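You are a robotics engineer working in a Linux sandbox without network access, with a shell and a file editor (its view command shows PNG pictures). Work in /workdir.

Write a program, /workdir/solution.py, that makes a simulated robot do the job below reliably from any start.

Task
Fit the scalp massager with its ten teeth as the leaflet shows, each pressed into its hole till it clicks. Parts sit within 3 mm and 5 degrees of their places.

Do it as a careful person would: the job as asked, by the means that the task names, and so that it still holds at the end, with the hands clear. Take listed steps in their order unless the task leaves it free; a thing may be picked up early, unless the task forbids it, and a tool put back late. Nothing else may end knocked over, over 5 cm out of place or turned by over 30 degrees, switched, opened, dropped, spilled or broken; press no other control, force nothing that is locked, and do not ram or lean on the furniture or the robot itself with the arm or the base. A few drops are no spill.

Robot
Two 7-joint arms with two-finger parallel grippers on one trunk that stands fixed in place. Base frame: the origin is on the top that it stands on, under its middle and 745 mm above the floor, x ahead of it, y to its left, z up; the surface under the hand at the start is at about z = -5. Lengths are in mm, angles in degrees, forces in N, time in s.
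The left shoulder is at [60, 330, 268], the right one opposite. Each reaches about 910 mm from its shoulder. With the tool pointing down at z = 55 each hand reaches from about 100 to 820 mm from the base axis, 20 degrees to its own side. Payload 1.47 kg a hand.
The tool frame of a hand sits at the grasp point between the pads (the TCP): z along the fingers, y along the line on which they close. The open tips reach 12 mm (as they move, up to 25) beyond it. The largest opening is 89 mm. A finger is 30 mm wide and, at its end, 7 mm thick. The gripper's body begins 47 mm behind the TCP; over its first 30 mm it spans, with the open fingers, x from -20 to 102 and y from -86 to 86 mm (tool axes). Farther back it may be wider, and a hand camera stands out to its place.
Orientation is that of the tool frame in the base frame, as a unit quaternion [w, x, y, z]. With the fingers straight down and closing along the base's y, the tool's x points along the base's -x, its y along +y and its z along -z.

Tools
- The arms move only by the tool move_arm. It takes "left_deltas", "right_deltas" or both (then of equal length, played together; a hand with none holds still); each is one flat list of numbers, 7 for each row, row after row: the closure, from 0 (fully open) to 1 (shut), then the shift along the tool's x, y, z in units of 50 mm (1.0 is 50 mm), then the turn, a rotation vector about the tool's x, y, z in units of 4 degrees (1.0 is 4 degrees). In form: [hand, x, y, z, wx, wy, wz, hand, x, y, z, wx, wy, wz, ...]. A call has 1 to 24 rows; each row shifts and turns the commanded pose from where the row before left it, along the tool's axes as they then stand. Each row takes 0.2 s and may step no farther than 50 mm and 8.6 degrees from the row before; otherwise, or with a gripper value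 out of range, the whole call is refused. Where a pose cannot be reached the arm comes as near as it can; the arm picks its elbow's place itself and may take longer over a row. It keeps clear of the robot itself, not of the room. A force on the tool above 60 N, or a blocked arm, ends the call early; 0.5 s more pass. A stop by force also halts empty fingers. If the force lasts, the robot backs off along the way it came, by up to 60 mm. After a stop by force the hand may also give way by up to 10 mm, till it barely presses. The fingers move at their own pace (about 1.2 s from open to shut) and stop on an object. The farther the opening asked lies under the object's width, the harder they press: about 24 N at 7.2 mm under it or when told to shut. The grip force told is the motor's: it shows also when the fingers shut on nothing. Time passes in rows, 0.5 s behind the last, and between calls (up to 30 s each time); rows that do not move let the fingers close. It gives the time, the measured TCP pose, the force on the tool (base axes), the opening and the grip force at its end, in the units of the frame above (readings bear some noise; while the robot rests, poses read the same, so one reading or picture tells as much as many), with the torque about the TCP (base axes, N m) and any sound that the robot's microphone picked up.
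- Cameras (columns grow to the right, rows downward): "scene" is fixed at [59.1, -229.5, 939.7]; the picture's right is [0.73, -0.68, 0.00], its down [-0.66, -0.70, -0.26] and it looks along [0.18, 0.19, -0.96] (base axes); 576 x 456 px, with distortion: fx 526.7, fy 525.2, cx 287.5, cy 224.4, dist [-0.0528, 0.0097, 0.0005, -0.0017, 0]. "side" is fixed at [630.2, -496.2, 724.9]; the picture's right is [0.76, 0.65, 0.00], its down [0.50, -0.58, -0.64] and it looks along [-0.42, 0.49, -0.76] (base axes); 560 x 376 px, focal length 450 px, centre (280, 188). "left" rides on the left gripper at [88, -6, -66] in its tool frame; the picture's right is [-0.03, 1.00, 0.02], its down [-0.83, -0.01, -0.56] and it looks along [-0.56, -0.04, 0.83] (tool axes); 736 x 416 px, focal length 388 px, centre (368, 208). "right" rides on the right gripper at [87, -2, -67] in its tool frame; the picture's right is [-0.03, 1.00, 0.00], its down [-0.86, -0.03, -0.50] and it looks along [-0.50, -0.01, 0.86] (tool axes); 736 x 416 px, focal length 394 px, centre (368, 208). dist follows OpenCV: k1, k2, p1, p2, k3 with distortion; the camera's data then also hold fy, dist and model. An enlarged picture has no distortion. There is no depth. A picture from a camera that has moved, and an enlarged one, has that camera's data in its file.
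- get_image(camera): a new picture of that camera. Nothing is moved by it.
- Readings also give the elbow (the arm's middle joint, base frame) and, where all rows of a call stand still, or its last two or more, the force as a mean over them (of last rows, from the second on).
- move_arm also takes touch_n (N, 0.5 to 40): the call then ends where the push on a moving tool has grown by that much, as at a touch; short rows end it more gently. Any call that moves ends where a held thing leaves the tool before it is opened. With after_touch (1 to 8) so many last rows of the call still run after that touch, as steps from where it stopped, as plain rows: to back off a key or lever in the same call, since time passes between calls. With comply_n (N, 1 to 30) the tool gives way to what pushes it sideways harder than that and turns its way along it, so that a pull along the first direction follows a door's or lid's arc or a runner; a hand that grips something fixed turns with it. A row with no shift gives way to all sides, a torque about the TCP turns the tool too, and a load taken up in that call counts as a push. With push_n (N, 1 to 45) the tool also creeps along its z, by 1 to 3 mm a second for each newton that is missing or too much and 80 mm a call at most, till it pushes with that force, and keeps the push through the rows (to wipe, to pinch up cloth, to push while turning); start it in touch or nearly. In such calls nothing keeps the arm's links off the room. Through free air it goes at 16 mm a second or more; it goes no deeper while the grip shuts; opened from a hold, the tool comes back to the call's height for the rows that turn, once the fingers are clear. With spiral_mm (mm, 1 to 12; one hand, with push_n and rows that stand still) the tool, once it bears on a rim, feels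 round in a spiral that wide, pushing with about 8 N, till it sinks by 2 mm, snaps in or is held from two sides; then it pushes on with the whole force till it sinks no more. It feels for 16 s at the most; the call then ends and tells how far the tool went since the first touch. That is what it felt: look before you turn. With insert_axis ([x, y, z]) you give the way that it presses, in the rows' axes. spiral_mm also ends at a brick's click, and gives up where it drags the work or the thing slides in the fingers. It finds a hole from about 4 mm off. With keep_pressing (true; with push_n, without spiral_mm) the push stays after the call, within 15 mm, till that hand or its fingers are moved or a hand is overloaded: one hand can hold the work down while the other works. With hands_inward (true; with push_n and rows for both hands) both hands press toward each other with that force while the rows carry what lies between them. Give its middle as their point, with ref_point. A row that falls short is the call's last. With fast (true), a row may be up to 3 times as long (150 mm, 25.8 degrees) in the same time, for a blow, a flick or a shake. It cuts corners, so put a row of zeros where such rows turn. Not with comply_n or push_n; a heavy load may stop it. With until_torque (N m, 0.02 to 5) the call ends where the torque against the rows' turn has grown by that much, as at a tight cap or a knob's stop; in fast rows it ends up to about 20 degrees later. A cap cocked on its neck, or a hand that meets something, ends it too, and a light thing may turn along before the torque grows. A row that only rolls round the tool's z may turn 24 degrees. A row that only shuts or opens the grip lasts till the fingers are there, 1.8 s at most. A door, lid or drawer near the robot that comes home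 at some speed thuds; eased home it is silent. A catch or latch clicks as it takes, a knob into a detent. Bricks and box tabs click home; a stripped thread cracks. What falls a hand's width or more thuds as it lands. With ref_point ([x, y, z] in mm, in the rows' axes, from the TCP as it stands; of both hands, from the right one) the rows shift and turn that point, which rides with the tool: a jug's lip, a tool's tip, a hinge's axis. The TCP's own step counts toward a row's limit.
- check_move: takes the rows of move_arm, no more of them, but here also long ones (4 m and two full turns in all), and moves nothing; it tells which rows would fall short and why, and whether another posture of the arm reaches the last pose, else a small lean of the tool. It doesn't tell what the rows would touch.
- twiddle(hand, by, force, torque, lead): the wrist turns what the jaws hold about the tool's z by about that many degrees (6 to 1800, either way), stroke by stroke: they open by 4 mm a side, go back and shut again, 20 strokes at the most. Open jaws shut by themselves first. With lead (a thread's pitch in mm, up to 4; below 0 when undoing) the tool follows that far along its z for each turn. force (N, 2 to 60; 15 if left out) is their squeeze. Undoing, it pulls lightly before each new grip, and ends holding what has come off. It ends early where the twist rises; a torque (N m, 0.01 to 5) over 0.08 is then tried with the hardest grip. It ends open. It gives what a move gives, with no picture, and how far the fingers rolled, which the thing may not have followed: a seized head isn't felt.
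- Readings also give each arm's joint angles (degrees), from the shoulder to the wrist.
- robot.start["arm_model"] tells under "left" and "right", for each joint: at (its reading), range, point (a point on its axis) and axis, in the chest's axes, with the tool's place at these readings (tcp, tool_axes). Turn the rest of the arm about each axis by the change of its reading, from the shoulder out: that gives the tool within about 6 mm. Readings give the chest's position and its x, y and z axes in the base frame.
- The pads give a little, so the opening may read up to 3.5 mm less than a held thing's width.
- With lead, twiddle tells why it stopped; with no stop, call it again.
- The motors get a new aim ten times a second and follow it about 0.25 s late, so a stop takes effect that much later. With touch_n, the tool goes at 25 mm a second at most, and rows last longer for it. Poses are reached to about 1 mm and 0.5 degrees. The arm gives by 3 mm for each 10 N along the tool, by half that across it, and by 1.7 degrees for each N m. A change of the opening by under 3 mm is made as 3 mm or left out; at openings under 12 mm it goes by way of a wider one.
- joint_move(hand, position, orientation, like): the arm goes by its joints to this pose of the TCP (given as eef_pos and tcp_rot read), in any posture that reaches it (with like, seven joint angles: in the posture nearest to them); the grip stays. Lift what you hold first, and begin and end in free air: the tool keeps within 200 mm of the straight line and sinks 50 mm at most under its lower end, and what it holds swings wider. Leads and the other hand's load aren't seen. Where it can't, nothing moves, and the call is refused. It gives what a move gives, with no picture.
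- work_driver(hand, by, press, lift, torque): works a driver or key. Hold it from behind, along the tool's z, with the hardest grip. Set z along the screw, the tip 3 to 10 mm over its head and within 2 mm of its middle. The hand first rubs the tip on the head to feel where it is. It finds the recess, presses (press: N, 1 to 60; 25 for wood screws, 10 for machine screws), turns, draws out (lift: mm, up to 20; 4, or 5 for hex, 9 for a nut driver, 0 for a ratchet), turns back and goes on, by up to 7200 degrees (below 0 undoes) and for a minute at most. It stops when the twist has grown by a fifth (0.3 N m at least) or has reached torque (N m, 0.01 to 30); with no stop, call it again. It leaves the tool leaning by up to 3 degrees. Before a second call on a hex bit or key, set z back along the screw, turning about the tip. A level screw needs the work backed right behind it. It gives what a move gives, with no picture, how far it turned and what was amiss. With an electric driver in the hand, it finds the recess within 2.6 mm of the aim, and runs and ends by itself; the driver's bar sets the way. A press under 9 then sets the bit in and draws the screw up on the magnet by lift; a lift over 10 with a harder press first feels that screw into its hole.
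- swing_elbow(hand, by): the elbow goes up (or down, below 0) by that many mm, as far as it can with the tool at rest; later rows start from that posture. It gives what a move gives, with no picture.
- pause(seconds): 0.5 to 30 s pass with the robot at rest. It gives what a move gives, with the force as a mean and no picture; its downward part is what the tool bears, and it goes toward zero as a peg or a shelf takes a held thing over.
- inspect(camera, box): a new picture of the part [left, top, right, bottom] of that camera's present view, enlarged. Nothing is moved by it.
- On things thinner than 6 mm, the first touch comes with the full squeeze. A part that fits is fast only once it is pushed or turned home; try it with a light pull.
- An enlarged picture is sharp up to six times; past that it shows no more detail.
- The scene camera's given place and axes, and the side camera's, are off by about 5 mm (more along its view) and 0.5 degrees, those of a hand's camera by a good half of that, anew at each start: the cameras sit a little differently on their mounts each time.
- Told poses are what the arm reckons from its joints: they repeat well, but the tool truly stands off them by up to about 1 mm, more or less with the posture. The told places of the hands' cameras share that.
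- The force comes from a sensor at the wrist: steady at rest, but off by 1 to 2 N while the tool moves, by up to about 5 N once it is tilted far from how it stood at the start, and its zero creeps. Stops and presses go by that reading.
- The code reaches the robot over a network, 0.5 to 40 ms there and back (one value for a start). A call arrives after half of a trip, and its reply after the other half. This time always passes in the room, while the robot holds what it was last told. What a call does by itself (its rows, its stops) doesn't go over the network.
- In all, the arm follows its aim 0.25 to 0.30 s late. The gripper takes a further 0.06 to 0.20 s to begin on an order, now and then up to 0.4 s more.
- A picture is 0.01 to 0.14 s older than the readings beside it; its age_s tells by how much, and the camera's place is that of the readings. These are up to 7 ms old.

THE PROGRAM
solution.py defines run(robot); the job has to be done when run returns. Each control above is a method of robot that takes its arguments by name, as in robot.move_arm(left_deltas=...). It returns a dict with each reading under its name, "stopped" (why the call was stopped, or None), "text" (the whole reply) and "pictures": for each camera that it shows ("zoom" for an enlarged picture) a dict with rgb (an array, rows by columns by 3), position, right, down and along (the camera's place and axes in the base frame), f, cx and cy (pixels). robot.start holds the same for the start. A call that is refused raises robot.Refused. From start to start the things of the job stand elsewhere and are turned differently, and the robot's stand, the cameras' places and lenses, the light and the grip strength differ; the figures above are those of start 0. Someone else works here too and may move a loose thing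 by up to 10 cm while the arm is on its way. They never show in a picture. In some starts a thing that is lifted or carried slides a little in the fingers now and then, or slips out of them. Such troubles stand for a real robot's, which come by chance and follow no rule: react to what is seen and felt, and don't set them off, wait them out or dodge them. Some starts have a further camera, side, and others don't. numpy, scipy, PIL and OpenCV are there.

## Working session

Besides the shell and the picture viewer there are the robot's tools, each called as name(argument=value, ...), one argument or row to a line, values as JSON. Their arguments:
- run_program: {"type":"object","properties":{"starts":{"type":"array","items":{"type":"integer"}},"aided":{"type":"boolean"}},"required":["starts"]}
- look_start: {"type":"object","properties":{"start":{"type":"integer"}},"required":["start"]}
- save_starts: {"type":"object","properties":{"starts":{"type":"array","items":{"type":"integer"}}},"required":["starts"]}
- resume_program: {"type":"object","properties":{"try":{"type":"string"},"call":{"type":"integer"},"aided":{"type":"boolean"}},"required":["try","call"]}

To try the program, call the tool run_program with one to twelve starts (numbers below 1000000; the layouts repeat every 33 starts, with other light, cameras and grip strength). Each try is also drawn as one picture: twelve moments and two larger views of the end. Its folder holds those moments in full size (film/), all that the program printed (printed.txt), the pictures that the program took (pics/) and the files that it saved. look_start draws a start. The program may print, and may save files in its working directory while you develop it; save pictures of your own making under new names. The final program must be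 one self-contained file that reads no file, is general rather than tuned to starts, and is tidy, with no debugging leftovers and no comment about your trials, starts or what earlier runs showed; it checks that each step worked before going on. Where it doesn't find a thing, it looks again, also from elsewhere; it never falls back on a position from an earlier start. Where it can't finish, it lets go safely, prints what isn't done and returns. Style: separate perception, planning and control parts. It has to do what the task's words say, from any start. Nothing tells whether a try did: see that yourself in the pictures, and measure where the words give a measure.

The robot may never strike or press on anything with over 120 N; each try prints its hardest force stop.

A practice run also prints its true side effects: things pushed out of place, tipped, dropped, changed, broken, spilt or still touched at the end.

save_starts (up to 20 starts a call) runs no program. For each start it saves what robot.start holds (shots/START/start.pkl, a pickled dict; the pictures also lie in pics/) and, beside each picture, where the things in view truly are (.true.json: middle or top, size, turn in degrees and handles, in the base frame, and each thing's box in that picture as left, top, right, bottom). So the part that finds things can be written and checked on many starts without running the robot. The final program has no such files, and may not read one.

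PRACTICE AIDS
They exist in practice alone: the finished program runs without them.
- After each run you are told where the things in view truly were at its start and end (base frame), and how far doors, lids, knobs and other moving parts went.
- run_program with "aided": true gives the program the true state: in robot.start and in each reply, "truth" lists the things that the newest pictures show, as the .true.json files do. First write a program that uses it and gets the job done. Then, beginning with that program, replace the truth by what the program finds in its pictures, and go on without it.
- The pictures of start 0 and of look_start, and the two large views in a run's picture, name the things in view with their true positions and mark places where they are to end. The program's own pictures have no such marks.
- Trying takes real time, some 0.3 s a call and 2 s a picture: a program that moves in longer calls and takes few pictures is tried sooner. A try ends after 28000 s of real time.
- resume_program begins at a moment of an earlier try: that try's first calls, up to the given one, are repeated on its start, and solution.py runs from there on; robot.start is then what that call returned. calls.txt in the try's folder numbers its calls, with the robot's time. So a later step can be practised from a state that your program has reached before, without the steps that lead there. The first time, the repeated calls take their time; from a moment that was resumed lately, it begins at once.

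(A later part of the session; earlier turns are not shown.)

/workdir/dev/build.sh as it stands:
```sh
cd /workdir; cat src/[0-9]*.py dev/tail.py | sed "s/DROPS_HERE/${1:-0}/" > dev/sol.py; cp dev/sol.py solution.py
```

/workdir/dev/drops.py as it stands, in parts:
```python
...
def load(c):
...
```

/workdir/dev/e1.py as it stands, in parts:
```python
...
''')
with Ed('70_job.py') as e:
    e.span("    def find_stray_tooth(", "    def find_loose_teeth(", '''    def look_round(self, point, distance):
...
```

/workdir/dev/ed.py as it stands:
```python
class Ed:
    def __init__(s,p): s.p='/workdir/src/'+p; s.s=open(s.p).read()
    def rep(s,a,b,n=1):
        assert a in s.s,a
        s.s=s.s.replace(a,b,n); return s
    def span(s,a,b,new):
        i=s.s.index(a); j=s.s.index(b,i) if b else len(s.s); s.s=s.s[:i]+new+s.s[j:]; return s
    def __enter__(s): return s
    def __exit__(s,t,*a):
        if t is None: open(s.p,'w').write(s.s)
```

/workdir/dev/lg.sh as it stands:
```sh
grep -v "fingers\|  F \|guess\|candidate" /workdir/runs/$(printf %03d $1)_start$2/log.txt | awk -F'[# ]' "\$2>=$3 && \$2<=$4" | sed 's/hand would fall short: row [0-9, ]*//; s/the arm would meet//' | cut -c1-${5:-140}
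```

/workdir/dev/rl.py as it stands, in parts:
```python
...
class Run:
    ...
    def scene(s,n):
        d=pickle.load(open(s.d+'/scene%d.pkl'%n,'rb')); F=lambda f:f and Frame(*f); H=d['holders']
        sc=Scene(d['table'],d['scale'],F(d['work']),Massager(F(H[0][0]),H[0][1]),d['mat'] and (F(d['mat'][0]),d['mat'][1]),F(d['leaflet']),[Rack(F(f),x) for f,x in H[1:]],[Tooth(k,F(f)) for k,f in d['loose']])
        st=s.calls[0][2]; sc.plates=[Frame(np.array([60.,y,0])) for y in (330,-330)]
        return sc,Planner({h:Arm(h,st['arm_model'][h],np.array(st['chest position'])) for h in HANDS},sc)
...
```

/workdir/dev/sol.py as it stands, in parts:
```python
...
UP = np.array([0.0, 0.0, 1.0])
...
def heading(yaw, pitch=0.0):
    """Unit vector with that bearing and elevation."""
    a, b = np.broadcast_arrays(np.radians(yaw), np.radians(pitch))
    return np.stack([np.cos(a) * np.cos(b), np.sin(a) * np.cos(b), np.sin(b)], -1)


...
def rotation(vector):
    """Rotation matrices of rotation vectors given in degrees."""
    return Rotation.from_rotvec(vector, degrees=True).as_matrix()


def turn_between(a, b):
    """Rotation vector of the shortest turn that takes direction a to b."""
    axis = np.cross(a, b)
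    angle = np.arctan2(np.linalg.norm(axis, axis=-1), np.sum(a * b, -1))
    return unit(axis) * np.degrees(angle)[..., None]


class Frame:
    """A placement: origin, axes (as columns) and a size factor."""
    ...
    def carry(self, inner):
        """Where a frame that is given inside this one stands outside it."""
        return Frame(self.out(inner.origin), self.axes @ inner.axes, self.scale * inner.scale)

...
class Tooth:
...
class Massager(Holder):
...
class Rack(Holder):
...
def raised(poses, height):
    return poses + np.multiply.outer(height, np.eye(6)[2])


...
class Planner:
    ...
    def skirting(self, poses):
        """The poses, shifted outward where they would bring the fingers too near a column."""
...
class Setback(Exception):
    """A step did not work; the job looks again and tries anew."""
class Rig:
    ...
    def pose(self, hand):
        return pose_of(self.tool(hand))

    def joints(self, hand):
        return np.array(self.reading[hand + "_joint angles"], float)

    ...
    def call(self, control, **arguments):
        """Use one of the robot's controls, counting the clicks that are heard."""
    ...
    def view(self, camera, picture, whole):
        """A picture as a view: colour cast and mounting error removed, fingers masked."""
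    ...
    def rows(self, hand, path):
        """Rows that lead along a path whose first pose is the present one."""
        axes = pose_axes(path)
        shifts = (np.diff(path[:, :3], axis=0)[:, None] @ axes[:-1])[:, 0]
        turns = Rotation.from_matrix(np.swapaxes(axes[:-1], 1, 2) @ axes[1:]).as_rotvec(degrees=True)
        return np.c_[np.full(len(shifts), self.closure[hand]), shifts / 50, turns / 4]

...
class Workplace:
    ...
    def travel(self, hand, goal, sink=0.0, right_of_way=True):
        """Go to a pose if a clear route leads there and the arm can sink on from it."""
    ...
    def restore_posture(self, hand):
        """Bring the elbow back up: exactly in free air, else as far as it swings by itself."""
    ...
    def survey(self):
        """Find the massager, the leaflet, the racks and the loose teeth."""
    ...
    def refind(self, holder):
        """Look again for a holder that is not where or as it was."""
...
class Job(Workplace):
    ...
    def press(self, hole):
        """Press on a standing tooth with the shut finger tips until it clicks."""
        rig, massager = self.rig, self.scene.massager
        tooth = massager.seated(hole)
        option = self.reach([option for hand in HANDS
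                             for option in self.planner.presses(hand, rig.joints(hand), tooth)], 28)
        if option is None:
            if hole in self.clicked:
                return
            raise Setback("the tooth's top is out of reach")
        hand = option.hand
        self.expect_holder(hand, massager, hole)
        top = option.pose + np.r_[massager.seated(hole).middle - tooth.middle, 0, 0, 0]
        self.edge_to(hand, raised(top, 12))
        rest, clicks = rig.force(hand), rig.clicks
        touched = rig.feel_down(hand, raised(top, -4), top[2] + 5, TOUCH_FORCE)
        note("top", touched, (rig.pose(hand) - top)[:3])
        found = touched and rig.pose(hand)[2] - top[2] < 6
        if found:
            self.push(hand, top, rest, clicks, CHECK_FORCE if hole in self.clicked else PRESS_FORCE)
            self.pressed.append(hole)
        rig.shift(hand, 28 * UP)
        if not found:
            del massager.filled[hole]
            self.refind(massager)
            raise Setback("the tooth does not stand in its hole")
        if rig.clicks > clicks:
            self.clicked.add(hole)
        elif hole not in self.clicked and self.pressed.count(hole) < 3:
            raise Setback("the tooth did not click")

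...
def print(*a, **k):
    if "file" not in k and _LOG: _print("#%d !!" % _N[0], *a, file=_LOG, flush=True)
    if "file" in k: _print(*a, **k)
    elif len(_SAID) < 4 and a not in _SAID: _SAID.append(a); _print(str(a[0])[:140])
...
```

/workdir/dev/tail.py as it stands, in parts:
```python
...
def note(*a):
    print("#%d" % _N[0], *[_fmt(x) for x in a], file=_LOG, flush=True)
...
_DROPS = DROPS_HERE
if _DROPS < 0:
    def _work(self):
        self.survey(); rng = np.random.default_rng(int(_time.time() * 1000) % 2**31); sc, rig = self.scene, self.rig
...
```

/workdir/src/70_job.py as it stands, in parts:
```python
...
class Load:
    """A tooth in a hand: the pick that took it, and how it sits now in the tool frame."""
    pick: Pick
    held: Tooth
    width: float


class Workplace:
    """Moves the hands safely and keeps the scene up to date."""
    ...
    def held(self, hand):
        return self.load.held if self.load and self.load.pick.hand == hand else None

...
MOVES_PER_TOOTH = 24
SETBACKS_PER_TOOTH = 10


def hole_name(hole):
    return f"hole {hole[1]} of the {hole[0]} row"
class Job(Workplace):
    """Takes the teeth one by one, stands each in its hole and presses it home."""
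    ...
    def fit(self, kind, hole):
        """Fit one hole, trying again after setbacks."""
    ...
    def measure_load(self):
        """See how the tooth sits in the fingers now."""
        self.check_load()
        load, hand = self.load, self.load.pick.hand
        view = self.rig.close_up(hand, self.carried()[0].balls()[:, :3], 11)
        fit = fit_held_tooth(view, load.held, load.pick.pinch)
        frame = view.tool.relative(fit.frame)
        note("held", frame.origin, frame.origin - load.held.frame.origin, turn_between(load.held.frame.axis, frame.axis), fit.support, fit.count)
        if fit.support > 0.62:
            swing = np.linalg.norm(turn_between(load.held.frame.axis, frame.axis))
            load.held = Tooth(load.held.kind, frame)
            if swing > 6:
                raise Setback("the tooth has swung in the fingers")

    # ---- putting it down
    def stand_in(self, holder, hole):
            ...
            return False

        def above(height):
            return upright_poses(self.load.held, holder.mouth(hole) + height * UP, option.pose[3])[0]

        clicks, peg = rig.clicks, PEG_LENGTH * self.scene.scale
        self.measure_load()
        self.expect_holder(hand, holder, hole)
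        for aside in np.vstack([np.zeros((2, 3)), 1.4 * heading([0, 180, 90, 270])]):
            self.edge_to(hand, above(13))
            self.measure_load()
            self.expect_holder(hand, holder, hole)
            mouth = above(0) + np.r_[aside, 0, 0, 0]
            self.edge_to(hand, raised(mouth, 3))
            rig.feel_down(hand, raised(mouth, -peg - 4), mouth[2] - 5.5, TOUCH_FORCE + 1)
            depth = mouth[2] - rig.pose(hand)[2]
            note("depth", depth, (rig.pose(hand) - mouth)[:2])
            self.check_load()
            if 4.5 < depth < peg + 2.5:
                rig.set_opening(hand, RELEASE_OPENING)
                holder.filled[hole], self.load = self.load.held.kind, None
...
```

```bash
cd /workdir/dev && cat > t34.py <<'E'
import pickle,glob,numpy as np
n=0
for d in sorted(glob.glob('/workdir/runs/0*_start*/calls.pkl')):
    c=pickle.load(open(d,'rb')); c=c[0] if isinstance(c,tuple) else c
    first={}; out={}; n+=1
    for i,x in enumerate(c):
        for t in x[2].get('truth') or []:
            if 'centre' not in t: continue
            if 'wooden tooth' in t['name'] and i>45: continue
            p=np.array(t['centre'][:2]); L=first.setdefault(t['name'],[])
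            if all(np.linalg.norm(p-q)>12 for q,_ in L): L.append((p,i))
    lim=lambda k: 2 if 'rack' in k or 'short' in k else 4 if 'tooth' in k else 1
    out={k:[(tuple(p),i) for p,i in L] for k,L in first.items() if len(L)>lim(k)}
    if out: print(d.split('/')[3],str(out).replace('np.float64','').replace('.0','')[:260])
print(n)
E
python3 t34.py; grep -h "not where it was" ../runs/0{11_start1,18_start18,18_start19,24_start31,25_start37}/log.txt
```

```text
009_start0 {'short wooden tooth': [(((192), (67)), 0), (((373), (80)), 0), (((436), (23)), 38)]}
010_start0 {'short wooden tooth': [(((192), (67)), 0), (((373), (80)), 0), (((324), (-74)), 43)]}
011_start1 {'short wooden tooth': [(((228), (201)), 0), (((204), (158)), 0), (((211), (226)), 36), (((219), (257)), 38)]}
011_start10 {'short wooden tooth': [(((-1), (205)), 0), (((90), (209)), 0), (((156), (47)), 43)]}
012_start0 {'short wooden tooth': [(((192), (67)), 0), (((373), (80)), 0), (((344), (-23)), 40), (((325), (-75)), 41)], 'wooden massager back': [(((311), (-116)), 0), (((306), (-128)), 1316)]}
012_start18 {'short wooden tooth': [(((241), (413)), 0), (((192), (303)), 0), (((247), (428)), 40)]}
012_start5 {'short wooden tooth': [(((195), (147)), 0), (((297), (169)), 0), (((378), (74)), 39)]}
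015_start1 {'short wooden tooth': [(((228), (201)), 0), (((204), (158)), 0), (((155), (99)), 44)]}
015_start3 {'short wooden tooth': [(((192), (135)), 0), (((184), (101)), 0), (((192), (151)), 40)]}
015_start5 {'short wooden tooth': [(((195), (147)), 0), (((297), (169)), 0), (((376), (72)), 39)]}
015_start6 {'short wooden tooth': [(((185), (61)), 0), (((380), (68)), 0), (((360), (-83)), 45)]}
015_start8 {'short wooden tooth': [(((97), (-101)), 0), (((433), (260)), 0), (((227), (-98)), 40)]}
016_start13 {'short wooden tooth': [(((235), (296)), 0), (((346), (318)), 0), (((141), (37)), 41)]}
016_start7 {'short wooden tooth': [(((228), (-80)), 0), (((325), (286)), 0), (((255), (152)), 44)]}
017_start13 {'short wooden tooth': [(((235), (296)), 0), (((346), (318)), 0), (((124), (-11)), 40), (((117), (-29)), 41), (((113), (-43)), 42)]}
017_start14 {'short wooden tooth': [(((382), (217)), 0), (((405), (327)), 0), (((387), (-65)), 43)]}
017_start9 {'short wooden tooth': [(((278), (52)), 0), (((281), (165)), 0), (((189), (-38)), 39)]}
018_start0 {'short wooden tooth': [(((192), (67)), 0), (((373), (80)), 0), (((323), (-75)), 44)]}
018_start16 {'tooth rack': [(((273), (-5)), 0), (((213), (404)), 2), (((211), (436)), 49)]}
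018_start17 {'tooth rack': [(((124), (-119)), 2), (((215), (293)), 5), (((246), (298)), 140)]}
018_start18 {'tooth rack': [(((247), (347)), 2), (((159), (-79)), 2), (((221), (331)), 206)]}
018_start19 {'short wooden tooth': [(((209), (263)), 0), (((201), (334)), 0), (((269), (170)), 41), (((292), (145)), 42)], 'tooth rack': [(((225), (-109)), 0), (((279), (307)), 0), (((308), (317)), 140)]}
018_start20 {'long wooden tooth': [(((297), (32)), 0), (((268), (70)), 0), (((380), (-371)), 0), (((300), (-342)), 0), (((324), (46)), 30), (((295), (84)), 30)], 'medium wooden tooth': [(((331), (-379)), 0), (((219), (65)), 0), (((349), (-334)), 0), (((398), (-326)), 0), 
021_start18 {'tooth rack': [(((247), (347)), 2), (((159), (-79)), 2), (((251), (377)), 160)]}
021_start19 {'short wooden tooth': [(((209), (263)), 0), (((201), (334)), 0), (((276), (163)), 41), (((292), (146)), 42)], 'tooth rack': [(((225), (-109)), 0), (((279), (307)), 0), (((308), (318)), 142)]}
021_start21 {'tooth rack': [(((258), (310)), 0), (((158), (-112)), 0), (((270), (339)), 149)]}
021_start23 {'tooth rack': [(((196), (186)), 0), (((94), (-192)), 2), (((226), (190)), 54)]}
021_start50 {'tooth rack': [(((124), (-119)), 0), (((215), (293)), 0), (((246), (298)), 169)]}
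024_start16 {'long wooden tooth': [(((276), (14)), 0), (((211), (423)), 0), (((291), (-27)), 0), (((247), (-19)), 0), (((210), (454)), 37)], 'medium wooden tooth': [(((192), (384)), 0), (((320), (5)), 0), (((256), (426)), 0), (((236), (387)), 0), (((190), (415)), 37), (((
024_start17 {'tooth rack': [(((124), (-119)), 2), (((215), (293)), 5), (((245), (298)), 131)]}
024_start26 {'short wooden tooth': [(((337), (305)), 0), (((149), (-59)), 0), (((352), (295)), 41)]}
024_start29 {'short wooden tooth': [(((257), (-263)), 0), (((297), (-98)), 0), (((304), (-329)), 45)]}
024_start33 {'short wooden tooth': [(((193), (64)), 0), (((365), (77)), 0), (((437), (25)), 37)]}
024_start50 {'tooth rack': [(((124), (-119)), 0), (((215), (293)), 0), (((246), (298)), 134)]}
025_start35 {'short wooden tooth': [(((368), (326)), 0), (((412), (211)), 0), (((147), (168)), 43), (((108), (162)), 45)]}
025_start39 {'short wooden tooth': [(((185), (61)), 0), (((349), (81)), 0), (((274), (-44)), 42)]}
025_start50 {'tooth rack': [(((124), (-119)), 0), (((215), (293)), 0), (((247), (299)), 196)]}
72
#37 !! Hole 3 of the far row: the loose tooth is not where it was.
#212 !! At hole 3 of the near row: the loose tooth is not where it was.
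#148 !! At hole 3 of the near row: the loose tooth is not where it was.
#53 !! At hole 3 of the far row: the loose tooth is not where it was.
#156 !! At hole 3 of the near row: the loose tooth is not where it was.
#168 !! At hole 3 of the near row: the loose tooth is not where it was.
```

```bash
cd /workdir/dev && python3 - <<'E'
from ed import Ed
with Ed('70_job.py') as e:
    e.rep('''    width: float

''','''    width: float
    unseen: int = 0     # how many looks in a row have failed to show that

''')
    e.rep('''        if fit.support > 0.62:
            swing = np.linalg.norm(turn_between(load.held.frame.axis, frame.axis))
            load.held = Tooth(load.held.kind, frame)
            if swing > 6:
                raise Setback("the tooth has swung in the fingers")
''','''        load.unseen += 1
        if fit.support > 0.62:
            swing = np.linalg.norm(turn_between(load.held.frame.axis, frame.axis))
            load.held, load.unseen = Tooth(load.held.kind, frame), 0
            if swing > 6:
                raise Setback("the tooth has swung in the fingers")
        elif load.unseen > 3:
            load.pick.upright = False
            raise Setback("the tooth does not show clearly in the fingers")
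''')
    e.rep('''        for aside in np.vstack([np.zeros((2, 3)), 1.4 * heading([0, 180, 90, 270])]):
''','''        for aside, direction in HOLE_SEARCH:
''')
    e.rep('''np.r_[aside, 0, 0, 0]''','''np.r_[aside * heading(option.pose[3] + direction), 0, 0, 0]''')
    e.rep('''SETBACKS_PER_TOOTH = 10
''','''SETBACKS_PER_TOOTH = 10
# (distance, direction) from where a hole is seen; direction 0 is the camera's least certain one.
HOLE_SEARCH = [(0, 0), (0, 0), (1.4, 180), (1.4, 0), (1.3, 90), (1.3, 270), (2.6, 180), (2.6, 0)]
''')
s=open('tail.py').read()
s=s.replace('if _DROPS < 0:\n','''if _DROPS == -2:
    _rng = np.random.default_rng(int(_time.time() * 1000) % 2**31); _did = set()
    def _move(thing, key, p):
        if key in _did: return
        _did.add(key)
        if _rng.random() > p: return
        d = _rng.choice([8, 20, 40, 70, 100]) * heading(_rng.uniform(0, 360)); o = thing.frame.origin
        thing.frame = Frame(o + d, rotation(_rng.normal(0, 8) * UP)).carry(Frame(-o)).carry(thing.frame); note("MOVE", type(thing).__name__, d)
    _take, _stand, _press = Job.take, Job.stand_in, Job.press
    def _take2(self, kind, hole):
        for i, t in enumerate(self.scene.loose): _move(t, ("l", i, hole), 0.5)
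        for i, t in enumerate(self.scene.racks): _move(t, ("r", i, hole), 0.3 * (kind != "short"))
        return _take(self, kind, hole)
    def _stand2(self, holder, hole): _move(holder, ("s", hole), 0.3); return _stand(self, holder, hole)
    def _press2(self, hole): _move(self.scene.massager, ("p", hole), 0.2); return _press(self, hole)
    Job.take, Job.stand_in, Job.press = _take2, _stand2, _press2
if _DROPS == -1:
''')
open('tail.py','w').write(s)
E
sh build.sh -2
```

```text
(no output)
```

run_program(
  starts=[47,51,52,53,54,56],
  aided=true,
)

```text
start 47: the program ran to its end; ended at 866 s after 572 calls; force stops 0; side effects: none; picture: runs/026_start47/film.png
truly, at the start (base frame, mm): long wooden tooth middle [292.0, -143.0, 36.0], turned 76.0 degrees; medium wooden tooth middle [305.0, 321.0, 32.0], turned -112.0 degrees; short wooden tooth middle [381.0, 214.0, 3.0], turned 80.0 degrees; medium wooden tooth middle [398.0, 297.0, 32.0], turned -73.0 degrees; long wooden tooth middle [274.0, -100.0, 36.0], turned -54.0 degrees; long wooden tooth middle [365.0, 264.0, 36.0], turned 57.0 degrees; medium wooden tooth middle [321.0, -107.0, 32.0], turned 176.0 degrees; short wooden tooth middle [405.0, 327.0, 4.0], turned -2.0 degrees; medium wooden tooth middle [319.0, 276.0, 32.0], turned -80.0 degrees; long wooden tooth middle [352.0, 309.0, 36.0], turned -54.0 degrees; tooth rack middle [347.0, 290.0, 8.0], turned -104.0 degrees; leaflet middle [553.0, 63.0, 124.0], turned -91.0 degrees; tooth rack middle [271.0, -119.0, 8.0], turned -99.0 degrees; wooden massager back middle [329.0, 90.0, 11.0], turned -103.0 degrees; green rubber mat middle [329.0, 89.0, 1.0], turned -103.0 degrees; muslin middle [440.0, 566.0,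 20.0], its own corners [[504.0, 494.0, -1.0], [506.0, 610.0, 0.0], [404.0, 629.0, -1.0], [377.0, 453.0, -1.0]], 21% lying open
truly, at the end (base frame, mm): long wooden tooth middle [320.0, 104.0, 37.0], turned -88.0 degrees; medium wooden tooth middle [324.0, 123.0, 33.0], turned 158.0 degrees; short wooden tooth middle [350.0, 126.0, 29.0], turned 93.0 degrees; medium wooden tooth middle [355.0, 145.0, 33.0], turned -12.0 degrees; long wooden tooth middle [337.0, 178.0, 37.0], turned -53.0 degrees; medium wooden tooth middle [346.0, 108.0, 33.0], turned 44.0 degrees; short wooden tooth middle [328.0, 141.0, 29.0], turned 121.0 degrees; long wooden tooth middle [342.0, 89.0, 37.0], turned -153.0 degrees; wooden massager back middle [329.0, 89.0, 11.0], turned -103.0 degrees; green rubber mat middle [329.0, 89.0, 1.0], turned -103.0 degrees; leaflet middle [553.0, 63.0, 124.0], turned -91.0 degrees; tooth rack middle [347.0, 290.0, 8.0], turned -104.0 degrees; tooth rack middle [271.0, -119.0, 8.0], turned -99.0 degrees
At hole 3 of the far row: the fingers did not get the loose tooth.
At hole 3 of the far row: the hole is not where it was.
At hole 3 of the near row: the loose tooth is not where it was.
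At hole 2 of the far row: the hole is not where it was.

start 51: the program ran to its end; ended at 678 s after 396 calls; force stops 0; side effects: none; picture: runs/026_start51/film.png
truly, at the start (base frame, mm): long wooden tooth middle [178.0, -106.0, 30.0], turned -24.0 degrees; medium wooden tooth middle [199.0, 374.0, 26.0], turned 67.0 degrees; short wooden tooth middle [236.0, 411.0, -4.0], turned 74.0 degrees; medium wooden tooth middle [270.0, 322.0, 26.0], turned 80.0 degrees; long wooden tooth middle [164.0, -58.0, 30.0], turned -38.0 degrees; long wooden tooth middle [300.0, 362.0, 30.0], turned 147.0 degrees; medium wooden tooth middle [214.0, -71.0, 26.0], turned 131.0 degrees; short wooden tooth middle [192.0, 303.0, -4.0], turned 173.0 degrees; medium wooden tooth middle [219.0, 329.0, 26.0], turned -176.0 degrees; long wooden tooth middle [249.0, 368.0, 30.0], turned 149.0 degrees; leaflet middle [458.0, 13.0, 131.0], turned -83.0 degrees; orange rice basket middle [184.0, 778.0, 11.0], turned -65.0 degrees; yellow coarse sieve middle [82.0, 872.0, 3.0], turned -118.0 degrees; small steel beaker middle [293.0, 774.0, 18.0], turned -106.0 degrees; wooden massager back middle [212.0, 146.0, 3.0], turned -101.0 degrees; green rubber mat middle [212.0, 145.0, -7.0], turned -101.0 degrees
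truly, at the end (base frame, mm): long wooden tooth middle [178.0, -106.0, 30.0], turned -24.0 degrees; medium wooden tooth middle [204.0, 182.0, 29.0], turned -53.0 degrees; short wooden tooth middle [232.0, 188.0, 23.0], turned 20.0 degrees; medium wooden tooth middle [229.0, 168.0, 27.0], turned -36.0 degrees; long wooden tooth middle [164.0, -58.0, 30.0], turned -38.0 degrees; long wooden tooth middle [304.0, 389.0, 30.0], turned 146.0 degrees; medium wooden tooth middle [236.0, 207.0, 27.0], turned 17.0 degrees; short wooden tooth middle [208.0, 202.0, 23.0], turned -116.0 degrees; medium wooden tooth middle [211.0, 222.0, 27.0], turned 95.0 degrees; long wooden tooth middle [253.0, 397.0, 30.0], turned 149.0 degrees; leaflet middle [458.0, 13.0, 131.0], turned -83.0 degrees; wooden massager back middle [212.0, 146.0, 3.0], turned -100.0 degrees; green rubber mat middle [212.0, 146.0, -7.0], turned -100.0 degrees; tooth rack middle [250.0, 375.0, 1.0], turned -98.0 degrees; tooth rack middle [159.0, -79.0, 1.0], turned -105.0 degrees
At hole 3 of the near row: the hole is not where it was.
At hole 4 of the far row: the tooth in the rack is not where it was.
At hole 4 of the far row: the hole is not where it was.
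At hole 4 of the near row: the tooth in the rack is not where it was.

start 52: the program ran to its end; ended at 948 s after 589 calls; force stops 0; side effects: none; picture: runs/026_start52/film.png
truly, at the start (base frame, mm): long wooden tooth middle [176.0, -104.0, 26.0], turned -121.0 degrees; medium wooden tooth middle [325.0, 323.0, 23.0], turned 70.0 degrees; short wooden tooth middle [209.0, 263.0, -4.0], turned -68.0 degrees; medium wooden tooth middle [263.0, -79.0, 23.0], turned 7.0 degrees; long wooden tooth middle [280.0, 325.0, 26.0], turned -166.0 degrees; long wooden tooth middle [252.0, -121.0, 26.0], turned -177.0 degrees; medium wooden tooth middle [301.0, 287.0, 23.0], turned -5.0 degrees; short wooden tooth middle [201.0, 334.0, -4.0], turned -99.0 degrees; medium wooden tooth middle [220.0, -91.0, 23.0], turned -22.0 degrees; long wooden tooth middle [208.0, -134.0, 26.0], turned -94.0 degrees; leaflet middle [482.0, -27.0, 117.0], turned -100.0 degrees; muslin middle [326.0, 590.0, 12.0], its own corners [[399.0, 529.0, -8.0], [385.0, 643.0, -7.0], [281.0, 647.0, -8.0], [280.0, 469.0, -8.0]], 21% lying open; wooden massager back middle [279.0, 106.0, 2.0], turned -92.0 degrees; green rubber mat middle [279.0, 105.0, -7.0], turned -92.0 degrees; tooth rack middle [279.0, 307.0, 0.0], turned -92.0 degrees; tooth rack middle [225.0, -109.0, 0.0], turned -74.0 degrees
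truly, at the end (base frame, mm): long wooden tooth middle [291.0, 109.0, 27.0], turned 101.0 degrees; medium wooden tooth middle [271.0, 173.0, 24.0], turned 131.0 degrees; short wooden tooth middle [293.0, 145.0, 20.0], turned -63.0 degrees; medium wooden tooth middle [294.0, 163.0, 24.0], turned 35.0 degrees; long wooden tooth middle [272.0, 191.0, 27.0], turned 107.0 degrees; long wooden tooth middle [295.0, 180.0, 27.0], turned -145.0 degrees; medium wooden tooth middle [269.0, 137.0, 24.0], turned -71.0 degrees; short wooden tooth middle [270.0, 155.0, 20.0], turned 13.0 degrees; medium wooden tooth middle [292.0, 127.0, 24.0], turned -173.0 degrees; long wooden tooth middle [268.0, 119.0, 27.0], turned 128.0 degrees; wooden massager back middle [279.0, 107.0, 2.0], turned -93.0 degrees; green rubber mat middle [279.0, 105.0, -7.0], turned -92.0 degrees; tooth rack middle [309.0, 317.0, 0.0], turned -93.0 degrees; leaflet middle [482.0, -27.0, 117.0], turned -100.0 degrees; tooth rack middle [225.0, -109.0, 0.0], turned -74.0 degrees
At hole 3 of the far row: the hole is not where it was.
At hole 3 of the near row: the loose tooth is not where it was.
At hole 3 of the near row: the fingers did not get the loose tooth.
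At hole 3 of the near row: the right arm fell short of its goal.

start 53: the program ran to its end; ended at 621 s after 475 calls; force stops 0; side effects: none; picture: runs/026_start53/film.png
truly, at the start (base frame, mm): long wooden tooth middle [297.0, 32.0, 36.0], turned 41.0 degrees; medium wooden tooth middle [331.0, -379.0, 32.0], turned 8.0 degrees; short wooden tooth middle [318.0, 76.0, 28.0], turned 4.0 degrees; medium wooden tooth middle [219.0, 65.0, 32.0], turned -2.0 degrees; long wooden tooth middle [268.0, 70.0, 36.0], turned -98.0 degrees; long wooden tooth middle [380.0, -371.0, 36.0], turned -142.0 degrees; medium wooden tooth middle [349.0, -334.0, 32.0], turned 70.0 degrees; short wooden tooth middle [179.0, 45.0, 2.0], turned -81.0 degrees; medium wooden tooth middle [398.0, -326.0, 32.0], turned -69.0 degrees; long wooden tooth middle [300.0, -342.0, 36.0], turned 138.0 degrees; leaflet middle [537.0, -239.0, 127.0], turned -78.0 degrees; tooth rack middle [352.0, -355.0, 7.0], turned -81.0 degrees; green rubber mat middle [311.0, -156.0, -1.0], turned -79.0 degrees; wooden massager back middle [310.0, -155.0, 10.0], turned -79.0 degrees; tooth rack middle [270.0, 50.0, 7.0], turned -84.0 degrees
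truly, at the end (base frame, mm): long wooden tooth middle [309.0, -71.0, 37.0], turned 21.0 degrees; medium wooden tooth middle [292.0, -124.0, 33.0], turned -57.0 degrees; short wooden tooth middle [289.0, -105.0, 29.0], turned -30.0 degrees; medium wooden tooth middle [320.0, -129.0, 33.0], turned -82.0 degrees; long wooden tooth middle [281.0, -66.0, 37.0], turned 0.0 degrees; long wooden tooth middle [323.0, -148.0, 37.0], turned 152.0 degrees; medium wooden tooth middle [285.0, -85.0, 33.0], turned -158.0 degrees; short wooden tooth middle [316.0, -109.0, 29.0], turned 146.0 degrees; medium wooden tooth middle [312.0, -90.0, 33.0], turned -32.0 degrees; long wooden tooth middle [296.0, -143.0, 37.0], turned -121.0 degrees; wooden massager back middle [311.0, -154.0, 10.0], turned -79.0 degrees; green rubber mat middle [311.0, -156.0, -1.0], turned -79.0 degrees; tooth rack middle [270.0, 49.0, 7.0], turned -84.0 degrees; leaflet middle [537.0, -239.0, 127.0], turned -78.0 degrees; tooth rack middle [352.0, -355.0, 7.0], turned -81.0 degrees; muslin middle [257.0, 333.0, 18.0], its own corners [[344.0, 293.0, -2.0], [299.0, 399.0, -1.0], [198.0, 375.0, -2.0], [244.0, 203.0, -2.0]], 21% lying open
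At hole 3 of the far row: the loose tooth is not where it was.
At hole 3 of the far row: the hole is not where it was.
At hole 2 of the far row: the hole is not where it was.
At hole 4 of the far row: the tooth in the rack is not where it was.

start 54: the program ran to its end; ended at 1185 s after 804 calls; force stops 0; side effects: none; picture: runs/026_start54/film.png
truly, at the start (base frame, mm): long wooden tooth middle [266.0, 328.0, 34.0], turned -170.0 degrees; medium wooden tooth middle [273.0, 282.0, 30.0], turned 113.0 degrees; short wooden tooth middle [340.0, 265.0, 2.0], turned -103.0 degrees; medium wooden tooth middle [309.0, 310.0, 30.0], turned 29.0 degrees; long wooden tooth middle [208.0, -119.0, 34.0], turned 41.0 degrees; long wooden tooth middle [222.0, 346.0, 34.0], turned 146.0 degrees; medium wooden tooth middle [167.0, -95.0, 30.0], turned 67.0 degrees; short wooden tooth middle [219.0, 270.0, 2.0], turned 162.0 degrees; medium wooden tooth middle [168.0, -141.0, 30.0], turned 168.0 degrees; long wooden tooth middle [229.0, 300.0, 34.0], turned -161.0 degrees; leaflet middle [434.0, -27.0, 124.0], turned -92.0 degrees; tooth rack middle [258.0, 310.0, 7.0], turned -112.0 degrees; wooden massager back middle [232.0, 99.0, 9.0], turned -111.0 degrees; muslin middle [375.0, 577.0, 18.0], its own corners [[438.0, 504.0, -2.0], [442.0, 619.0, -1.0], [339.0, 640.0, -2.0], [310.0, 464.0, -2.0]], 21% lying open; green rubber mat middle [231.0, 98.0, -1.0], turned -111.0 degrees; tooth rack middle [158.0, -112.0, 7.0], turned -120.0 degrees
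truly, at the end (base frame, mm): long wooden tooth middle [243.0, 97.0, 36.0], turned 90.0 degrees; medium wooden tooth middle [247.0, 166.0, 32.0], turned -123.0 degrees; short wooden tooth middle [258.0, 131.0, 28.0], turned -77.0 degrees; medium wooden tooth middle [251.0, 114.0, 32.0], turned -82.0 degrees; long wooden tooth middle [273.0, 165.0, 36.0], turned 47.0 degrees; long wooden tooth middle [225.0, 115.0, 36.0], turned 20.0 degrees; medium wooden tooth middle [266.0, 148.0, 32.0], turned 17.0 degrees; short wooden tooth middle [239.0, 149.0, 28.0], turned -69.0 degrees; medium wooden tooth middle [232.0, 132.0, 32.0], turned 38.0 degrees; long wooden tooth middle [254.0, 184.0, 36.0], turned 111.0 degrees; wooden massager back middle [231.0, 98.0, 9.0], turned -113.0 degrees; green rubber mat middle [231.0, 98.0, -1.0], turned -111.0 degrees; tooth rack middle [272.0, 283.0, 7.0], turned -113.0 degrees; leaflet middle [434.0, -27.0, 124.0], turned -92.0 degrees; tooth rack middle [158.0, -112.0, 7.0], turned -120.0 degrees; orange rice basket middle [220.0, 812.0, 18.0], turned -100.0 degrees
At hole 3 of the near row: the loose tooth is not where it was.
At hole 3 of the near row: the hole is not where it was.
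At hole 2 of the far row: the tooth in the rack is not where it was.
At hole 2 of the far row: the hole is not where it was.

start 56: the program ran to its end; ended at 890 s after 586 calls; force stops 0; side effects: none; picture: runs/026_start56/film.png
truly, at the start (base frame, mm): long wooden tooth middle [168.0, 174.0, 33.0], turned -161.0 degrees; medium wooden tooth middle [214.0, 161.0, 29.0], turned -1.0 degrees; short wooden tooth middle [56.0, -157.0, 25.0], turned -104.0 degrees; medium wooden tooth middle [109.0, -219.0, 29.0], turned -82.0 degrees; long wooden tooth middle [100.0, -173.0, 33.0], turned -74.0 degrees; long wooden tooth middle [247.0, 192.0, 33.0], turned 171.0 degrees; medium wooden tooth middle [156.0, 218.0, 29.0], turned -147.0 degrees; short wooden tooth middle [119.0, 233.0, 1.0], turned 82.0 degrees; medium wooden tooth middle [201.0, 205.0, 29.0], turned 10.0 degrees; long wooden tooth middle [145.0, -190.0, 33.0], turned 114.0 degrees; leaflet middle [400.0, 59.0, 122.0], turned -108.0 degrees; muslin middle [270.0, 483.0, 17.0], its own corners [[335.0, 412.0, -4.0], [336.0, 528.0, -3.0], [233.0, 545.0, -4.0], [209.0, 369.0, -4.0]], 21% lying open; wooden massager back middle [130.0, 13.0, 8.0], turned -102.0 degrees; tooth rack middle [196.0, 186.0, 5.0], turned -106.0 degrees; green rubber mat middle [130.0, 12.0, -2.0], turned -102.0 degrees; small steel beaker middle [195.0, 637.0, 24.0], turned -138.0 degrees
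truly, at the end (base frame, mm): long wooden tooth middle [142.0, 15.0, 34.0], turned 157.0 degrees; medium wooden tooth middle [153.0, 71.0, 30.0], turned 122.0 degrees; short wooden tooth middle [127.0, 66.0, 26.0], turned -131.0 degrees; medium wooden tooth middle [123.0, 48.0, 30.0], turned 163.0 degrees; long wooden tooth middle [120.0, 29.0, 34.0], turned -70.0 degrees; long wooden tooth middle [157.0, 89.0, 34.0], turned -49.0 degrees; medium wooden tooth middle [131.0, 85.0, 30.0], turned -24.0 degrees; short wooden tooth middle [149.0, 52.0, 26.0], turned 6.0 degrees; medium wooden tooth middle [146.0, 34.0, 30.0], turned -89.0 degrees; long wooden tooth middle [134.0, 103.0, 34.0], turned 133.0 degrees; wooden massager back middle [129.0, 14.0, 8.0], turned -101.0 degrees; green rubber mat middle [130.0, 13.0, -2.0], turned -102.0 degrees; tooth rack middle [226.0, 190.0, 5.0], turned -106.0 degrees; tooth rack middle [94.0, -192.0, 5.0], turned -110.0 degrees; leaflet middle [400.0, 59.0, 122.0], turned -108.0 degrees
At hole 3 of the far row: the loose tooth is not where it was.
At hole 3 of the far row: the fingers did not get the loose tooth.
At hole 4 of the far row: the tooth in the rack is not where it was.
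At hole 2 of the near row: the tooth in the rack is not where it was.
```

```bash
cd /workdir/dev && for s in 47 52 53 54 56; do echo "$s snaps $(grep -c 'heard snap' ../runs/026_start$s/log.txt) moves $(grep -c MOVE ../runs/026_start$s/log.txt)"; grep '!!' ../runs/026_start$s/log.txt | grep -v "not where it was" | cut -c1-120; done; tail -42 ../runs/026_start51/log.txt | grep -v "fingers\|felt\|posture" | cut -c1-170
```

```text
47 snaps 10 moves 15
#59 !! At hole 3 of the far row: the fingers did not get the loose tooth.
#572 !! All ten teeth have clicked home.
52 snaps 10 moves 12
#111 !! At hole 3 of the near row: the fingers did not get the loose tooth.
#147 !! At hole 3 of the near row: the right arm fell short of its goal.
#589 !! All ten teeth have clicked home.
53 snaps 10 moves 13
#475 !! All ten teeth have clicked home.
54 snaps 10 moves 16
#642 !! At hole 5 of the near row: the left arm was stopped on its way (stopped in row 8 (left hand): the held thing lef
#642 !! At hole 5 of the near row: the tooth slipped out of the fingers.
#754 !! At hole 5 of the near row: the tooth has swung in the fingers.
#757 !! At hole 5 of the near row: the tooth has swung in the fingers.
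#803 !! All ten teeth have clicked home.
56 snaps 10 moves 9
#91 !! At hole 3 of the far row: the fingers did not get the loose tooth.
#586 !! All ten teeth have clicked home.
#349   F [0.2 0.2 0.5] [0.108 0.783 1.8] 0
#350   F [0.1 0 2.5] [0.108 0.383 1.6] 0
#351   F [0 -0.1 6.5] [0.308 1.5 1.5] 0
#352   F [0.1 0.3 9.2] [0.108 1.6 1.3] 0
#353   F [0.1 0.1 12.5] [0.708 0.183 1.11] 0
#354   heard snap
#354   F [0 0.2 15.1] [0.308 0.383 0.407] 1
#356 MOVE Rack [70.0 1.16 0]
#356 option Pick left 1.8 [279.0 403.5 59.2 195.0 -6.2 23.2] 24.0 [0 0 21.8] True
#356 park right 4.6 0.026 [389.6 -53.5 240.0 -260.0]
#364 sight 0 [269.2 401.4 10.0] [-1.3 0.186 -0.023] [0.053 0.008 0.293] 128
#364 option Option left 0.513 [339.8 367.4 196.0 195.0 -3.9 14.5] None  
#369 rack [250.9 373.6 10.2] [[0 medium] [1 long] [2 long]] [0.808 0.943 0.583] [1.5 1.3 1.5 1.3 1.3]
#369 !! At hole 4 of the near row: the tooth in the rack is not where it was.
#369 option Pick left 2.2 [211.9 403.9 59.5 195.0 -6.2 23.2] 24.0 [0 0 21.8] True
#373 sight 0 [203.0 402.2 10.5] [-0.355 0.58 0.307] [0.85 0.658 0.528] 130
#376 grip 10.0 10.6 [0.3 0.4 -0.1] [0.437 -0.229 0.128]
#377 option Option left 0.677 [203.7 171.5 63.6 80.1 23.8 -4.4] None  
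#386 held [16.1 0.141 57.2] [0.36 0.206 -0.355] [0.101 0.243 -0.046] 0.799 131
#387 sight [near 4] [203.1 182.0 12.0] [-2.4 1.4 0.386] [0.788 0.89 0.809] 192
#389 held [16.2 0.095 57.0] [0.171 -0.046 -0.125] [0.212 0.137 -0.096] 0.857 132
#390 sight [near 4] [203.5 181.4 11.9] [0.409 -0.556 -0.089] [0.834 0.888 0.774] 160
#392 depth 8.7 [0.297 -0.008]
#394 MOVE Massager [-47.1 88.2 0]
#394 !! At hole 4 of the near row: the tooth's top is out of reach.
#394 !! At hole 4 of the near row: the tooth's top is out of reach.
#394 !! At hole 4 of the near row: the tooth's top is out of reach.
#394 !! At hole 4 of the near row: the tooth's top is out of reach.
#394 !! At hole 4 of the near row: the tooth's top is out of reach.
#394 !! At hole 4 of the near row: the tooth's top is out of reach.
#394 !! At hole 4 of the near row: the tooth's top is out of reach.
#394 !! At hole 4 of the near row: the tooth's top is out of reach.
#394 !! At hole 4 of the near row: the tooth's top is out of reach.
#394 !! Giving up: hole 4 of the near row could not be fitted.
#396 !! Not done: medium tooth in hole 4 of the near row; long tooth in hole 1 of the far row; long tooth in hole 5 of the far row; long tooth in hole 1 of the near row; 
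#396 real 819.2 cpu 138.4
```

```bash
cd /workdir/dev && sh lg.sh 26 52 128 160 | grep -v "felt" | cut -c1-140; cat j.py; python3 j.py 26_52 right 140 149; echo; sh lg.sh 26 54 640 803 | grep -v "felt\|posture\|park\|confirm.* 0\.[0-5][0-9]* [0-9]*\]$\|option Option" | cut -c1-130 | head -50
```

```text
#129 sight 2 [352.0 333.0 9.0] [-2.9 -0.823 0.019] [0.882 0.007 0.372] 164
#129 option Pick left 4.8 [197.6 316.9 18.4 -99.2 49.4 -8.0] 24.0 [-12.8 0 21.3] True
#130   check left (row 9:  the robot's body; short by 14.0 mm and 0.0 degrees; no clear posture reaches the last
#131   check left (row 9:  the robot's body; short by 14.0 mm and 0.0 degrees; no clear posture reaches the last
#132   check left (row 10:  the robot's body; short by 8.0 mm and 0.0 degrees; no clear posture reaches the las
#132 option Pick right 8.1 [199.7 328.6 19.9 -92.2 30.0 -1.15] 24.0 [-11.2 0 22.2] False
#132 park left 8.6 2.5 [-155.1 702.2 240.0 300.0]
#135 posture left 14.4 1.3 0.243 [-0.3 0.1 0.2] 1.2
#138 posture left -7.5 0.466 0.862 [0.1 -0.2 -0.2] 1
#140 posture left -5.8 0.36 0.254 [0.1 0.1 0] 0.9
#142 posture left -29.6 2.1 2.2 [-0.3 0 -0.3] 1.4
#146 lying [[201.1 333.5 -4.5] -99.0 0.878 144]
#147 !! At hole 3 of the near row: the right arm fell short of its goal.
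#147 option Option right 0.833 [232.8 279.4 222.4 285.0 29.0 7.8] None  
#147 park left 7.0 3.6 [432.3 114.8 350.0 150.0]
#151 posture left 22.0 2.0 0.164 [-0.2 0 0] 1.3
#153 posture left 27.1 2.1 1.3 [-0.4 -0.4 -0.1] 1.5
#158 confirm [[200.6 333.5 -4.9] -99.0 0.919 145]
#158 option Nudge left 7.7 [207.5 343.6 20.2 171.0 -51.4 8.1] 0  
#159 park right 7.7 0 [434.1 -396.2 240.0 -130.0]
#159   arms right
#159   arms right
#159   arms right
#159 park right 7.7 0 [375.0 -385.8 350.0 -130.0]
#159   arms right
#159   arms right
#159   arms right
#159 park right 7.7 0.105 [483.4 -255.5 350.0 -170.0]
#159   arms right
#159   arms right
#159   arms right
#159 park right 7.7 0 [316.0 -375.3 240.0 -130.0]
#159   arms right
#159   arms right
#159   arms right
#159   arms left
#159   arms left
#159   arms left
#159 option Pick right 8.3 [200.0 328.5 19.9 88.0 30.0 -1.04] 24.0 [11.2 0 22.2] False
from rl import *
r=Run(sys.argv[1]); h=sys.argv[2]
for n in range(int(sys.argv[3]),int(sys.argv[4])+1):
    c,k,rep=r.calls[n]
    if c=='check_move': print(n,rep['text'][:230])
    elif h+'_eef_pos' in rep: print(n,c[:5],[(a[:1],len(k[a])//7) for a in k if 'deltas' in a],rep['time'],pose_of(r.tool(n,h)).round(),np.array(rep[h+'_joint angles']).round(),rep[h+'_grip_width'],rep[h+'_contact_force'],(rep.get('stopped') or '')[:20])
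140 joint [] 239.1 [390. -53. 240. 160.   0.  -0.] [ 54.  -8. -13. 124.  -2.  64.  62.] 0.0 [0.4, 0.2, -0.2] 
141 move_ [('l', 12)] 242.2 [390. -53. 240. 160.   0.  -0.] [ 54.  -8. -13. 124.  -2.  64.  62.] 0.0 [0.3, 0.1, 0.0] 
142 joint [] 243.6 [390. -53. 240. 160.   0.  -0.] [ 54.  -8. -13. 124.  -2.  64.  62.] 0.0 [0.4, 0.2, -0.1] 
143 every row is in reach
144 move_ [('r', 21)] 248.4 [199. 329.  58. -92.  30.  -1.] [ 70.  38.   9. 106.   5.   7. -17.] 0.0 [0.6, -0.6, 1.2] 
145 move_ [('r', 1)] 249.8 [199. 329.  58. -92.  30.  -1.] [ 70.  38.   9. 106.   5.   7. -17.] 23.9 [0.6, -0.5, 1.1] 
147 move_ [('r', 3)] 250.8 [199. 329.  58. -92.  30.  -1.] [ 70.  38.   9. 106.   5.   7. -17.] 23.9 [0.7, -0.6, 1.1] 
148 every row is in reach
149 move_ [('l', 10)] 255.5 [200. 329.  58. -92.  30.  -1.] [ 70.  38.   9. 106.   5.   7. -17.] 23.9 [0.7, -0.6, 1.1] 

#640 MOVE Massager [-4.5 -6.6 0]
#642   stopped stopped in row 8 (left hand): the held thing left the tool; the commanded pose is now the measured one
#642 !! At hole 5 of the near row: the left arm was stopped on its way (stopped in row 8 (left hand): the held thing left the tool
#649 confirm [[148.9 231.2 1.8] -82.4 0.792 217]
#649 MOVE Tooth [5.3 -6.0 0]
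#649 option Pick left 5.9 [153.1 218.1 26.3 94.2 29.9 2.2] 24.0 [11.0 0 22.1] False
#659 lying [[149.4 227.4 1.8] -82.1 0.523 161]
#662 touch 0.349 [-0.3 -0.1 0.5]
#664 grip 9.2 9.8 [-0.4 0 -0.1] [0.109 -0.003 1.2]
#700 stray long [120.8 10.6 22.1] 
#700   rough [[116.3 10.7 2.0] -0.137 0.094]
#715   found [[116.5 10.7 3.0] 0.065 0.103]
#715 option Pick left 5.4 [134.6 10.7 27.7 180.1 -0.023 20.0] 24.0 [9.0 0 20.8] False
#721 lying [[116.3 10.7 3.2] 0.146 0.85 180]
#725 touch 2.3 [-0.1 0.5 0.9]
#727 grip 8.8 9.8 [-0.1 0 0.5] [0.241 -0.161 3.5]
#737 confirm [[116.1 10.9 2.1] -0.17 0.655 158]
#737 option Pick left 1.8 [144.6 10.8 23.0 -0.17 0.178 60.0] 24.0 [-13.0 0 20.1] True
#742 lying [[115.3 10.8 1.9] 0.301 0.577 219]
#746 touch 3.2 [-0.2 0.2 1]
#748 grip 9.2 9.8 [0 0.3 0.2] [-0.31 -0.101 4.3]
#754 held [-0.643 0.375 59.7] [-6.9 0.254 -0.471] [-0.135 -7.9 0.091] 0.732 116
#757 held [2.7 0.151 55.6] [3.3 -0.224 -4.1] [0.23 6.9 -0.128] 0.762 124
#760 held [2.5 0.154 55.7] [-0.181 0.003 0.068] [0.067 -0.105 -0.039] 0.854 118
#761 sight [near 5] [221.9 111.5 17.3] [3.0 3.3 -0.069] [0.12 0.039 0.267] 283
#764 massager [232.9 99.4 16.8] -112.0 0.984 [0.604 0.688 0.856]
#764 !! At hole 5 of the near row: the hole is not where it was.
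#768 held [2.5 0.161 55.7] [-0.05 0.006 0.028] [-0.047 -0.046 0.027] 0.841 117
#769 sight [near 5] [225.9 115.5 17.5] [-0.251 0.011 0.703] [0.649 0.888 0.864] 279
#771 held [2.4 -0.001 55.7] [-0.024 -0.161 -0] [0.118 -0.037 -0.069] 0.835 114
#772 sight [near 5] [225.9 115.4 17.2] [-0.056 -0.057 -0.24] [0.64 0.876 0.863] 254
#774 depth 7.1 [0.03 -0.272]
#792 sight [near 5] [224.2 115.4 17.6] [-1.6 -0.024 0.351] [0.35 0.763] 224
#794 top True [0.186 0.084 1.09]
#799   heard snap
#803 !! All ten teeth have clicked home.
#803 real 1256.2 cpu 177.4
```

```bash
cd /workdir/dev && python3 - <<'E'
from ed import Ed
with Ed('70_job.py') as e:
    e.rep('''                return
            raise Setback("the tooth's top is out of reach")''','''                return
            self.refind(massager)
            raise Setback("the tooth's top is out of reach")''')
E
sh build.sh; sed -n 196,204p ../runs/025_start50/calls.txt | cut -c1-100
cat > mkprobe.py <<'E'
import sys,pickle
d=pickle.load(open(sys.argv[1],'rb'))
s=open('/workdir/dev/sol.py').read()+'''
_D=_pickle.loads(%r)
def _survey(self):
    for c,p in self.rig.robot.start["pictures"].items(): self.rig.view(c,p,True)
    F=lambda f:f and Frame(*f); d=_D; H=d['holders']; sc=self.scene
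    sc.table,sc.scale,sc.work,sc.massager,sc.mat,sc.leaflet=d['table'],d['scale'],F(d['work']),Massager(F(H[0][0]),H[0][1]),d['mat'] and (F(d['mat'][0]),d['mat'][1]),F(d['leaflet'])
    sc.racks,sc.loose=[Rack(F(f),x) for f,x in H[1:]],[Tooth(k,F(f)) for k,f in d['loose']]
    self.clicked=set(H[0][1])
Job.survey=_survey
'''%pickle.dumps(d)+open(sys.argv[2]).read()
open('/workdir/solution.py','w').write(s)
E
cat > p1.py <<'E'
def _work(self):
    self.survey(); rig=self.rig; h='left'
    def chk(path): return rig.call("check_move", left_deltas=[float(v) for v in rig.rows(h, path).ravel()])["text"][:260]
    for pose in ([156.6,349.9,24.4,-34.1,-43,29.2],[159.5,345.1,24.4,-52.1,-31.9,41.0]):
        pose=np.array(pose)
        note("travel",self.travel(h,raised(pose,38)),rig.pose(h),rig.joints(h))
        self.restore_posture(h); note(rig.joints(h))
        for by in (0,-60,-60):
            if by: rig.reading=rig.call("swing_elbow",hand=h,by=by)
            start=rig.pose(h); pose[3]=start[3]
            path=np.vstack([start,self.planner.skirting(raised(pose,np.arange(36,-4,-3.)))])
            note(rig.joints(h),chk(path)); note("   ",chk(path[[0,-2]]))
Job.work=_work; Job.finish=lambda s:None
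E
python3 mkprobe.py ../runs/025_start50/scene255.pkl p1.py
```

```text
196 307.8 s move_arm
197 308.9 s move_arm
198 310.3 s move_arm
199 310.3 s inspect
200 315.2 s move_arm
201 315.3 s check_move
202 315.3 s check_move
203 315.4 s check_move
204 315.5 s check_move
```

resume_program(
  try="025_start50",
  call=199,
  aided=true,
)

```text
start 50: the program ran to its end; ended at 310 s after 0 calls; force stops 0; side effects: none; picture: runs/027_start50/film.png
truly, at the start (base frame, mm): long wooden tooth middle [173.0, -108.0, 30.0], turned 43.0 degrees; medium wooden tooth middle [174.0, 322.0, 26.0], turned -21.0 degrees; short wooden tooth middle [271.0, 332.0, -1.0], turned 70.0 degrees; medium wooden tooth middle [188.0, 279.0, 26.0], turned 8.0 degrees; long wooden tooth middle [219.0, 312.0, 30.0], turned -138.0 degrees; long wooden tooth middle [234.0, 269.0, 30.0], turned -57.0 degrees; medium wooden tooth middle [143.0, -143.0, 26.0], turned -90.0 degrees; short wooden tooth middle [147.0, 344.0, -1.0], turned 168.0 degrees; medium wooden tooth middle [127.0, -100.0, 26.0], turned -118.0 degrees; long wooden tooth middle [265.0, 302.0, 30.0], turned 117.0 degrees; leaflet middle [410.0, -7.0, 135.0], turned -93.0 degrees; muslin middle [306.0, 570.0, 15.0], its own corners [[370.0, 499.0, -6.0], [372.0, 614.0, -5.0], [269.0, 632.0, -6.0], [244.0, 456.0, -6.0]], 21% lying open; wooden massager back middle [172.0, 64.0, 6.0], turned -101.0 degrees; green rubber mat middle [172.0, 63.0, -4.0], turned -101.0 degrees; tooth rack middle [124.0, -119.0, 3.0], turned -100.0 degrees; tooth rack middle [215.0, 293.0, 3.0], turned -102.0 degrees
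truly, at the end (base frame, mm): long wooden tooth middle [173.0, -108.0, 30.0], turned 43.0 degrees; medium wooden tooth middle [205.0, 327.0, 26.0], turned -21.0 degrees; short wooden tooth middle [190.0, 101.0, 24.0], turned -1.0 degrees; medium wooden tooth middle [220.0, 285.0, 26.0], turned 8.0 degrees; long wooden tooth middle [251.0, 318.0, 30.0], turned -137.0 degrees; long wooden tooth middle [266.0, 276.0, 30.0], turned -57.0 degrees; medium wooden tooth middle [143.0, -143.0, 26.0], turned -90.0 degrees; short wooden tooth middle [147.0, 344.0, -1.0], turned 168.0 degrees; medium wooden tooth middle [127.0, -100.0, 26.0], turned -118.0 degrees; long wooden tooth middle [297.0, 309.0, 30.0], turned 117.0 degrees; tooth rack middle [247.0, 299.0, 3.0], turned -102.0 degrees; muslin middle [306.0, 570.0, 15.0], its own corners [[370.0, 499.0, -6.0], [372.0, 614.0, -5.0], [269.0, 632.0, -6.0], [244.0, 456.0, -6.0]], 21% lying open; wooden massager back middle [171.0, 64.0, 6.0], turned -100.0 degrees; leaflet middle [410.0, -7.0, 135.0], turned -93.0 degrees; green rubber mat middle [172.0, 63.0, -4.0], turned -101.0 degrees; tooth rack middle [124.0, -119.0, 3.0], turned -100.0 degrees
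CRASH KeyError('left')
```

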